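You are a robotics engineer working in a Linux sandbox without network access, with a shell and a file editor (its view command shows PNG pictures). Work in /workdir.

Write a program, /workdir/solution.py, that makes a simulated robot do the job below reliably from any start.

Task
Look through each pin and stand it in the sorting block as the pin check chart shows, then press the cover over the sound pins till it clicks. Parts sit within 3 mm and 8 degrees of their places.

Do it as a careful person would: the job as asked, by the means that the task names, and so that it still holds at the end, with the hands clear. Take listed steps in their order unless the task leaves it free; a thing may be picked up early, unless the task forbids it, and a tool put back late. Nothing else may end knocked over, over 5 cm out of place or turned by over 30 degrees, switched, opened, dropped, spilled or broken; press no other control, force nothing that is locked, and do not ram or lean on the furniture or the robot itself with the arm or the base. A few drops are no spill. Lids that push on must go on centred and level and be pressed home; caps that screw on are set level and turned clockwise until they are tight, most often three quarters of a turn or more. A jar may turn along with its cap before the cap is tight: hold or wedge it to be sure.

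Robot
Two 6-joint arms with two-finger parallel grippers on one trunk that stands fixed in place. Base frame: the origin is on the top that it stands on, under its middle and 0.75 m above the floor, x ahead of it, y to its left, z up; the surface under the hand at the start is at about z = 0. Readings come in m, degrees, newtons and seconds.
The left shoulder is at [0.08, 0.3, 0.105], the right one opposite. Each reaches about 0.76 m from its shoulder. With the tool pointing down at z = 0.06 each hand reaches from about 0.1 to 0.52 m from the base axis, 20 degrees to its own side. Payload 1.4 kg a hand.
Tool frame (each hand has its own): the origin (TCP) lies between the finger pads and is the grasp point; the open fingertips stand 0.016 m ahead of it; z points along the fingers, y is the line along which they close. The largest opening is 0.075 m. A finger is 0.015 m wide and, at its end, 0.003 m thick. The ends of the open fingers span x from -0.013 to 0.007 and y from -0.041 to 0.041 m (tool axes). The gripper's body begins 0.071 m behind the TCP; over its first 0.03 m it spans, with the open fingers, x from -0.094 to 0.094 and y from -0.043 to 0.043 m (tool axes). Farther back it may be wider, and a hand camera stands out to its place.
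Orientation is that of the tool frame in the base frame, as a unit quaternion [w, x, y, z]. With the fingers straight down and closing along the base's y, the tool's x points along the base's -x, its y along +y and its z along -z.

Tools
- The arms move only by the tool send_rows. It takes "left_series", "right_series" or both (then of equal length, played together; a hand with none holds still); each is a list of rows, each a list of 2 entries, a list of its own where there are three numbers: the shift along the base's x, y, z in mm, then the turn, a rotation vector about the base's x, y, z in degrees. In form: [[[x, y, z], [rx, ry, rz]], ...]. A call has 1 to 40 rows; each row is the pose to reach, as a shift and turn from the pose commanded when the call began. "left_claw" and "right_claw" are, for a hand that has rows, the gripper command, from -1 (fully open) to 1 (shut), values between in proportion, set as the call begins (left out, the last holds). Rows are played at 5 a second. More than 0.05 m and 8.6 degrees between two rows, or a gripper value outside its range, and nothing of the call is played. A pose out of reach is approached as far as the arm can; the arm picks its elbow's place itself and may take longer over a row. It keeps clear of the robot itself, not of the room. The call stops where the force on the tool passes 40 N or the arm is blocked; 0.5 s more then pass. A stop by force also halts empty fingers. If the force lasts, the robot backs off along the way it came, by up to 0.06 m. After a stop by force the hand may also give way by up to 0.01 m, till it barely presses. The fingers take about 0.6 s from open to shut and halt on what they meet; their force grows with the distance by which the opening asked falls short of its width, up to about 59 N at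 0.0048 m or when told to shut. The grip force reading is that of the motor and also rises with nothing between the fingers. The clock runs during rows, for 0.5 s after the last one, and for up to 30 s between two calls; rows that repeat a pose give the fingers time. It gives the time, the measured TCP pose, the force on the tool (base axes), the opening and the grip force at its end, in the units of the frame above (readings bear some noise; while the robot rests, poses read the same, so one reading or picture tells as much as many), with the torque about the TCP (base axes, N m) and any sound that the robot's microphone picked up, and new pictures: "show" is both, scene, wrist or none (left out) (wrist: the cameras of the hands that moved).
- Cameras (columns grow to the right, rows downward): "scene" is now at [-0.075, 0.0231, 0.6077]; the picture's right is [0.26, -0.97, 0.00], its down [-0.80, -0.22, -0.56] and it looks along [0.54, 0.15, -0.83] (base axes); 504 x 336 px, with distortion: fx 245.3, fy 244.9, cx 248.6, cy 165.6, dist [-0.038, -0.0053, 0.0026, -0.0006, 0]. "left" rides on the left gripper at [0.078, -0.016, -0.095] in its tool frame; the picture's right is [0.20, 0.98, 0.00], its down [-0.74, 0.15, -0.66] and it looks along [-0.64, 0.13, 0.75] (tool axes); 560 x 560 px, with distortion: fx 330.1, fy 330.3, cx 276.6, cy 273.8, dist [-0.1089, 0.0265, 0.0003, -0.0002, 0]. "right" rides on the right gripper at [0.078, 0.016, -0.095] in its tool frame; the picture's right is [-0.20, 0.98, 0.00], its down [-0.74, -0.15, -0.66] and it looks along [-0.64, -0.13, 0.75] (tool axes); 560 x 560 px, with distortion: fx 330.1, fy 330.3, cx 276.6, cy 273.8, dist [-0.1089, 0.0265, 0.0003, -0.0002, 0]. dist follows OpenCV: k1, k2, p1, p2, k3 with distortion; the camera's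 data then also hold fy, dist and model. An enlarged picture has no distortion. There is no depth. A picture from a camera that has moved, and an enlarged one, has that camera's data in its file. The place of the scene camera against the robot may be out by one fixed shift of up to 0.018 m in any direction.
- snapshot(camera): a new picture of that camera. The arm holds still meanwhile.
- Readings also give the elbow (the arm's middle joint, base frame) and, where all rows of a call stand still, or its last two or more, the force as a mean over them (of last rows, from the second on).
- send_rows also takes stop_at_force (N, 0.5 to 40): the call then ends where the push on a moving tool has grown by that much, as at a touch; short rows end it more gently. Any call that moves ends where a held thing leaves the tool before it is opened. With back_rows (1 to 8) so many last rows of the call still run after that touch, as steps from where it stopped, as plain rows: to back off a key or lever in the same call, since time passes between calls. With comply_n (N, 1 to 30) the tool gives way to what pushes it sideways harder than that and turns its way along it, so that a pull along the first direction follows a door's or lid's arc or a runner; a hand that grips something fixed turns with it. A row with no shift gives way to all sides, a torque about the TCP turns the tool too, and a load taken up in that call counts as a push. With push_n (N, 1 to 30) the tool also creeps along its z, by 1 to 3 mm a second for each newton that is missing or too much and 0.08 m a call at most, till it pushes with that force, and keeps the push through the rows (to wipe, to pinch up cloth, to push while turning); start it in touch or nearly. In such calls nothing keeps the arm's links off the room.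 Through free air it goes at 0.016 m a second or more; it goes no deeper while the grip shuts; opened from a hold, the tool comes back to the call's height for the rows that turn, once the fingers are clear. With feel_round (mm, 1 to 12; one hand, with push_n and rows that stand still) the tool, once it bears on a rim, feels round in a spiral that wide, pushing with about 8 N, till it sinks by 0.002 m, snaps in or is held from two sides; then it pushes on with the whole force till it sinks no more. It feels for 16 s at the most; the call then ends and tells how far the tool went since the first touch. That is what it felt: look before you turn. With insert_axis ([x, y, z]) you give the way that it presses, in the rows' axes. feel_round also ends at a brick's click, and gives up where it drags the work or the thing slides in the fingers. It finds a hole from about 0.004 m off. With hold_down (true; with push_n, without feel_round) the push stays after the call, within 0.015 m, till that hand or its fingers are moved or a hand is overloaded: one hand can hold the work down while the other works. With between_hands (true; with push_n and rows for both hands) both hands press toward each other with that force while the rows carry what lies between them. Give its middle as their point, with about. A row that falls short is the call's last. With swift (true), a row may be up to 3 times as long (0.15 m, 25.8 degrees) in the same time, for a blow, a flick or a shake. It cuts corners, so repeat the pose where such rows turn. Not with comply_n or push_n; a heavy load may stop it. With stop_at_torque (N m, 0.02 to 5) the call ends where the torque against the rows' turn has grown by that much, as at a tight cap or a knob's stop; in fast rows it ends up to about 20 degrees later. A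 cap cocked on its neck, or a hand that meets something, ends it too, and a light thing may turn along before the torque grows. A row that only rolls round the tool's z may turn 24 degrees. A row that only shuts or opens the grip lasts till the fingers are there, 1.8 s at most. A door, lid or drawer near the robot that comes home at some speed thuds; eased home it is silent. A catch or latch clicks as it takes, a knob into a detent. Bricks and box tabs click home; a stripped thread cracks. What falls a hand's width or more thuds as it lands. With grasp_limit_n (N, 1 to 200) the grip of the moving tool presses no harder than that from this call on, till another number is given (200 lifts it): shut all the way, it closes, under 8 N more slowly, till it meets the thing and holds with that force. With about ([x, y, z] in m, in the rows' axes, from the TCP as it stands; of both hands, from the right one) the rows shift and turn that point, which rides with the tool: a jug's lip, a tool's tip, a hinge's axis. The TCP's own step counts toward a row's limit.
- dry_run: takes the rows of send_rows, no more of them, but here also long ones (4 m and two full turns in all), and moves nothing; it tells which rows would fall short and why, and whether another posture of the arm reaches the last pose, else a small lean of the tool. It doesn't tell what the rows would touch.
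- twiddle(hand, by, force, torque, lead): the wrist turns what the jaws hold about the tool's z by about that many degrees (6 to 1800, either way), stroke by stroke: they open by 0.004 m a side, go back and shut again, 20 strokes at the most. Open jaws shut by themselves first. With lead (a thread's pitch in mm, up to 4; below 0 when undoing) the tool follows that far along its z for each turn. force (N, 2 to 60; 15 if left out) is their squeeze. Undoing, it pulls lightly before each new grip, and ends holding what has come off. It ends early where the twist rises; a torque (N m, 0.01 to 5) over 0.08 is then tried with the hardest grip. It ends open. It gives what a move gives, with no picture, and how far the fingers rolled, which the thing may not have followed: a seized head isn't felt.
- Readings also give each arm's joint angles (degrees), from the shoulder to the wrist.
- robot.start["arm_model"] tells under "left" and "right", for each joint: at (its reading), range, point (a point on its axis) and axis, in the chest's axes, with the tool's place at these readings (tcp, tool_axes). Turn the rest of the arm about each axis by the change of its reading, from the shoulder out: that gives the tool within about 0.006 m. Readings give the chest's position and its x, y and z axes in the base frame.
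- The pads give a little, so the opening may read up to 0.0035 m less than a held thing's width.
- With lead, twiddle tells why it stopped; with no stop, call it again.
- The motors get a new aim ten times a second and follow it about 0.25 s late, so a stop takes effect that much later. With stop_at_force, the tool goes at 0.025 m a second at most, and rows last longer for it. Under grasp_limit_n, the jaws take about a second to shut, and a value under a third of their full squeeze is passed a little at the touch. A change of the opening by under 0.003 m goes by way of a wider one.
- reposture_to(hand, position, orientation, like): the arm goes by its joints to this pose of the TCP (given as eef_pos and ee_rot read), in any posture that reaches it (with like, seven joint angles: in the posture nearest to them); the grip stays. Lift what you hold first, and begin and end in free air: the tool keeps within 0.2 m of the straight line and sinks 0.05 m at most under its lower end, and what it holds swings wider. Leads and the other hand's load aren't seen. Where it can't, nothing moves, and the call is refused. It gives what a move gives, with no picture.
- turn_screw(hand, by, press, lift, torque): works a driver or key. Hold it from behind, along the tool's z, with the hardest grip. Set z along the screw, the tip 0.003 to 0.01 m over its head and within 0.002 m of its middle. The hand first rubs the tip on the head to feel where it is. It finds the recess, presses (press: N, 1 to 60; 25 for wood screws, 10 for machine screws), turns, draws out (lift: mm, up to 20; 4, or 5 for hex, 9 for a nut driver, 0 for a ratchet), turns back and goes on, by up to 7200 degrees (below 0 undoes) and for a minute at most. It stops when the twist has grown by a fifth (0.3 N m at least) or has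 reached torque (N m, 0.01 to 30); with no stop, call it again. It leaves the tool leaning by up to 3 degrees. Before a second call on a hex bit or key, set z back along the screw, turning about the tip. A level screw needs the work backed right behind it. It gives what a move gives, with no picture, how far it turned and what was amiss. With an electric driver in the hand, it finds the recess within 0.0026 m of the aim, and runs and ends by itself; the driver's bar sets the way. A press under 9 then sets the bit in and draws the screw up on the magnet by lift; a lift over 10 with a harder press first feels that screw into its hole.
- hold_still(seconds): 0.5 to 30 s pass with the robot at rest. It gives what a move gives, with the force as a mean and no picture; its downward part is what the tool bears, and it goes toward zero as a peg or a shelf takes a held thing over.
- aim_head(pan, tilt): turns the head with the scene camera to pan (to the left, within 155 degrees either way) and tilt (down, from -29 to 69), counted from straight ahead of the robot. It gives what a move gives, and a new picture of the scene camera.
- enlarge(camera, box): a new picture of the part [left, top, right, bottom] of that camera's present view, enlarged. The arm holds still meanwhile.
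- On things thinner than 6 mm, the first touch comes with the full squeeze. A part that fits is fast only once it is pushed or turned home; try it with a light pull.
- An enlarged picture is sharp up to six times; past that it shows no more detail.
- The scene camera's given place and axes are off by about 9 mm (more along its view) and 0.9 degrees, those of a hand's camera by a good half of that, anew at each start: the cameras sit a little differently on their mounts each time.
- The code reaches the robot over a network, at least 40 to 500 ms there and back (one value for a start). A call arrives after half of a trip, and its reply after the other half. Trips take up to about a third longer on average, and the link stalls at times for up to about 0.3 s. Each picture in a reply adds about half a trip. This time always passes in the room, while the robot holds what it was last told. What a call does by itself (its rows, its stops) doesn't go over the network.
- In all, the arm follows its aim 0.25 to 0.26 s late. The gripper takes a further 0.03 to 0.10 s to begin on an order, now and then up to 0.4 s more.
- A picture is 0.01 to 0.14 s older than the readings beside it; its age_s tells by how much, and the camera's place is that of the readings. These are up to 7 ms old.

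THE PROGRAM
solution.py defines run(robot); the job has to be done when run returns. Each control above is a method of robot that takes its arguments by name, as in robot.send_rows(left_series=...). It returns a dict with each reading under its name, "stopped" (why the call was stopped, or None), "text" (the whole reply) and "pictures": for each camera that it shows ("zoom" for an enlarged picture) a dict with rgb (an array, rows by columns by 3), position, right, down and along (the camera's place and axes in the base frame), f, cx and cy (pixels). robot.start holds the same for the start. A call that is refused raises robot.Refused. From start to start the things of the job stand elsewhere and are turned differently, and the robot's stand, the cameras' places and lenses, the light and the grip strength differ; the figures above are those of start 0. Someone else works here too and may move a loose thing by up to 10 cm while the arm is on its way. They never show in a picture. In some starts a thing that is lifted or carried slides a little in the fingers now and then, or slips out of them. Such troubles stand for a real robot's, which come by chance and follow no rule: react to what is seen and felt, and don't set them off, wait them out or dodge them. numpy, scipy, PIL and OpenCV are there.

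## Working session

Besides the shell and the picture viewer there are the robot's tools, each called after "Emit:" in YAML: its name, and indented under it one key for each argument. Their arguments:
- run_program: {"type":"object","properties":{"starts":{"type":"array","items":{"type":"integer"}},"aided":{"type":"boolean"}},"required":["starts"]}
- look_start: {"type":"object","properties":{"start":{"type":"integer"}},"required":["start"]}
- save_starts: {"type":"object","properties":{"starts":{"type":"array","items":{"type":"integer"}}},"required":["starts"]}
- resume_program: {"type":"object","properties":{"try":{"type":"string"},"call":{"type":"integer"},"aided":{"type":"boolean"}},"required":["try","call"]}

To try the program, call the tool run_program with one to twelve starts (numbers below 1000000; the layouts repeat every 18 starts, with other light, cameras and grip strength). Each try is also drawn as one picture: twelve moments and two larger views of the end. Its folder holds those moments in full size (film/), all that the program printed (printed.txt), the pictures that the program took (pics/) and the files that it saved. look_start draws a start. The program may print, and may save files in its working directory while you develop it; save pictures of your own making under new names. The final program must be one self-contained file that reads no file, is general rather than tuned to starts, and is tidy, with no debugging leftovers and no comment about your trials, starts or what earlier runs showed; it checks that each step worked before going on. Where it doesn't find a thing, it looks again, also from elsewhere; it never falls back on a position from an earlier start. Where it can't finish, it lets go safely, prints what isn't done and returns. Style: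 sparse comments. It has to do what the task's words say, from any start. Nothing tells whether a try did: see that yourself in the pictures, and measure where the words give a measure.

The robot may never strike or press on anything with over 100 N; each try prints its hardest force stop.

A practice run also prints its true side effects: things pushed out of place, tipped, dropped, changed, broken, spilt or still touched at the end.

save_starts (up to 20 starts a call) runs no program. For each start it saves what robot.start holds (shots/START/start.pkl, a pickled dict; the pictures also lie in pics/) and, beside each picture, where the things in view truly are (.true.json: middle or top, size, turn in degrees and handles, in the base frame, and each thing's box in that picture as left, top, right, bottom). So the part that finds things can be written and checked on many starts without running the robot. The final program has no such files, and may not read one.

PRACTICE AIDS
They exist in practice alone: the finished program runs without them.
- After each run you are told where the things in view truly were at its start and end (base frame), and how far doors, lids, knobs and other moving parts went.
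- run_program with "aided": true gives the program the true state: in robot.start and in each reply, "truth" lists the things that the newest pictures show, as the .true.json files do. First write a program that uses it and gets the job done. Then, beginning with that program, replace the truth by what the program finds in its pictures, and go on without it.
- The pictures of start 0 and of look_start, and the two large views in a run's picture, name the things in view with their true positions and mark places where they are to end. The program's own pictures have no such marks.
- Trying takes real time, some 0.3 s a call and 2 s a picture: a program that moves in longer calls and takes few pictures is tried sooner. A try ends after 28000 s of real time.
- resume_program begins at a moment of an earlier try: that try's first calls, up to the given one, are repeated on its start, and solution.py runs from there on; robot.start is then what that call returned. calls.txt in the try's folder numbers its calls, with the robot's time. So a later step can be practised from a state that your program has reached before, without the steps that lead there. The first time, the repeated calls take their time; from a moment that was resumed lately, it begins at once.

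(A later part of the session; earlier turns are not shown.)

View /workdir/tmp/c2008.png

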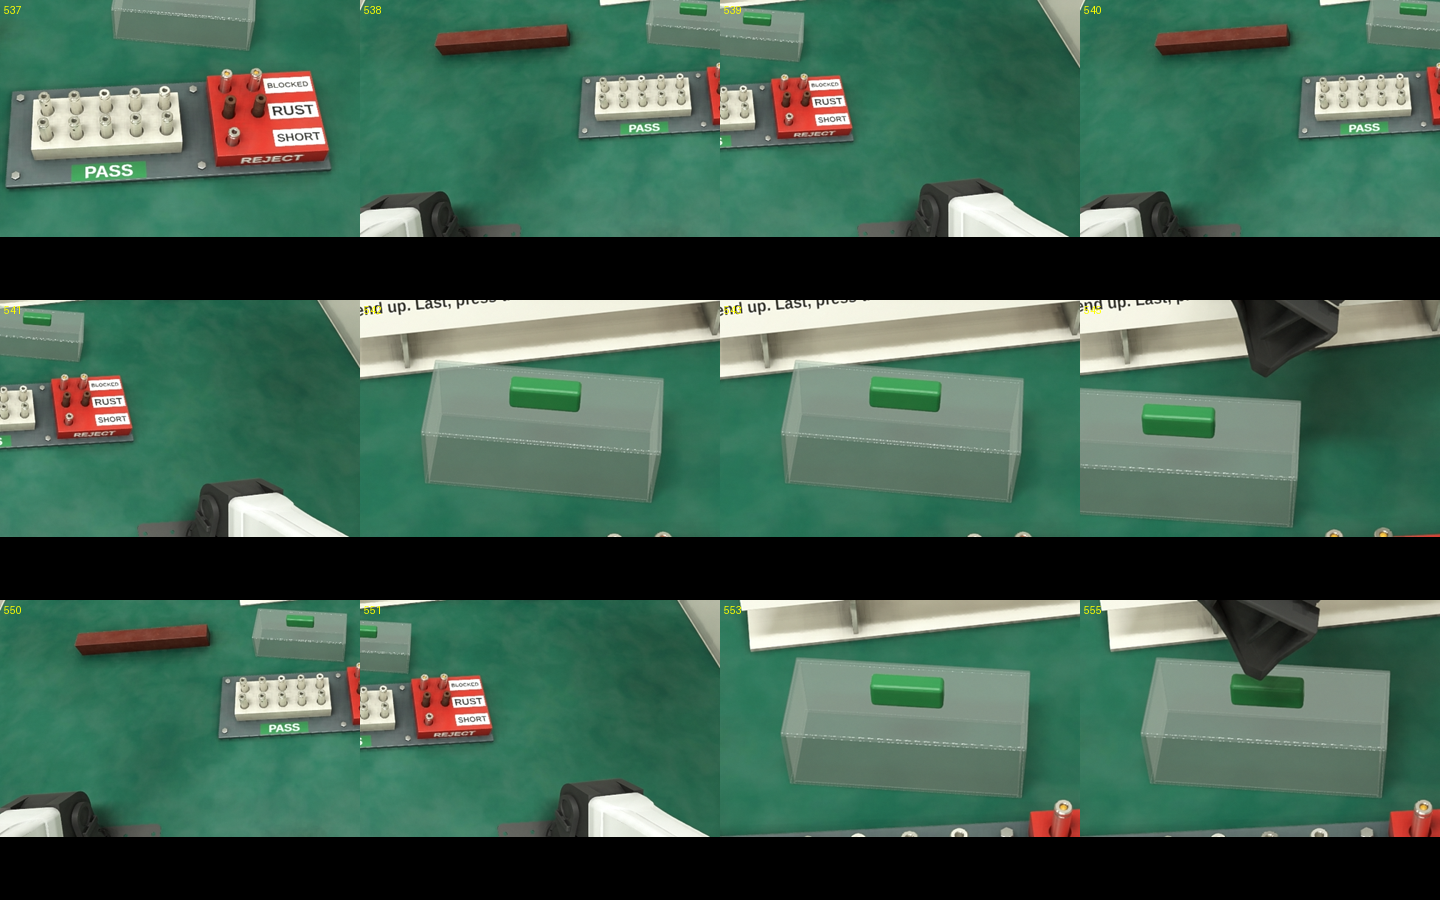

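```bash
cd /workdir && for d in runs/026_* runs/027_start318 runs/032_start450; do echo "$d: $(grep -h -i 'Done:\|Not done' $d/printed.txt | tail -1 | cut -c1-220)"; done; for d in runs/035_*; do echo "$d $(sort $d/printed.txt | uniq -c | tr '\n' ';')"; done
```

```text
runs/026_start216: 499 Done: the pins are sorted and the cover has clicked.
runs/026_start217: 495 Not done: the cover could not be pressed on. 0 pins are left to sort, and the cover is not known to be on.
runs/026_start218: 495 Done: the pins are sorted and the cover has clicked.
runs/026_start219: 442 Not done: some pins could not be found or handled. 1 pins are left to sort, and the cover is not known to be o
runs/026_start220: 493 Done: the pins are sorted and the cover has clicked.
runs/026_start221: 484 Done: the pins are sorted and the cover has clicked.
runs/026_start223: 469 Done: the pins are sorted and the cover has clicked.
runs/026_start225: 537 Done: the pins are sorted and the cover has clicked.
runs/026_start228: 651 Not done: some pins could not be found or handled. 2 pins are left to sort, and the cover is not known to be o
runs/026_start229: 455 Not done: some pins could not be found or handled. 1 pins are left to sort, and the cover is not known to be o
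runs/026_start230: 465 Done: the pins are sorted and the cover has clicked.
runs/026_start231: 441 Done: the pins are sorted and the cover has clicked.
runs/027_start318: 24 Not done: the left hand's camera does not find the block. 15 pins are left to sort, and the cover is not known
runs/032_start450: 2256 Not done: some pins could not be found or handled. 7 pins are left to sort, and the cover is not known to be o
runs/035_start2000       1 Done: the pins are sorted and the cover has clicked.;      2 the pin cannot be taken as it lies;
runs/035_start2001       1 Done: the pins are sorted and the cover has clicked.;
runs/035_start2002       1 Done: the pins are sorted and the cover has clicked.;
runs/035_start2003       1 Done: the pins are sorted and the cover has clicked.;      2 the pin cannot be taken as it lies;
runs/035_start2004       1 Done: the pins are sorted and the cover has clicked.;      1 the pin cannot be taken as it lies;
runs/035_start2005       1 Done: the pins are sorted and the cover has clicked.;
runs/035_start2006       1 Done: the pins are sorted and the cover has clicked.;
runs/035_start2007       1 Done: the pins are sorted and the cover has clicked.;
runs/035_start2008       1 Done: the pins are sorted and the cover has clicked.;      1 the cover is not where it was seen;      1 the pin cannot be taken as it lies;
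runs/035_start2009       1 Done: the pins are sorted and the cover has clicked.;      3 the pin cannot be taken as it lies;
runs/035_start2010       1 Done: the pins are sorted and the cover has clicked.;      1 the pin cannot be taken as it lies;
runs/035_start2011       1 Done: the pins are sorted and the cover has clicked.;      1 the pin cannot be taken as it lies;
```

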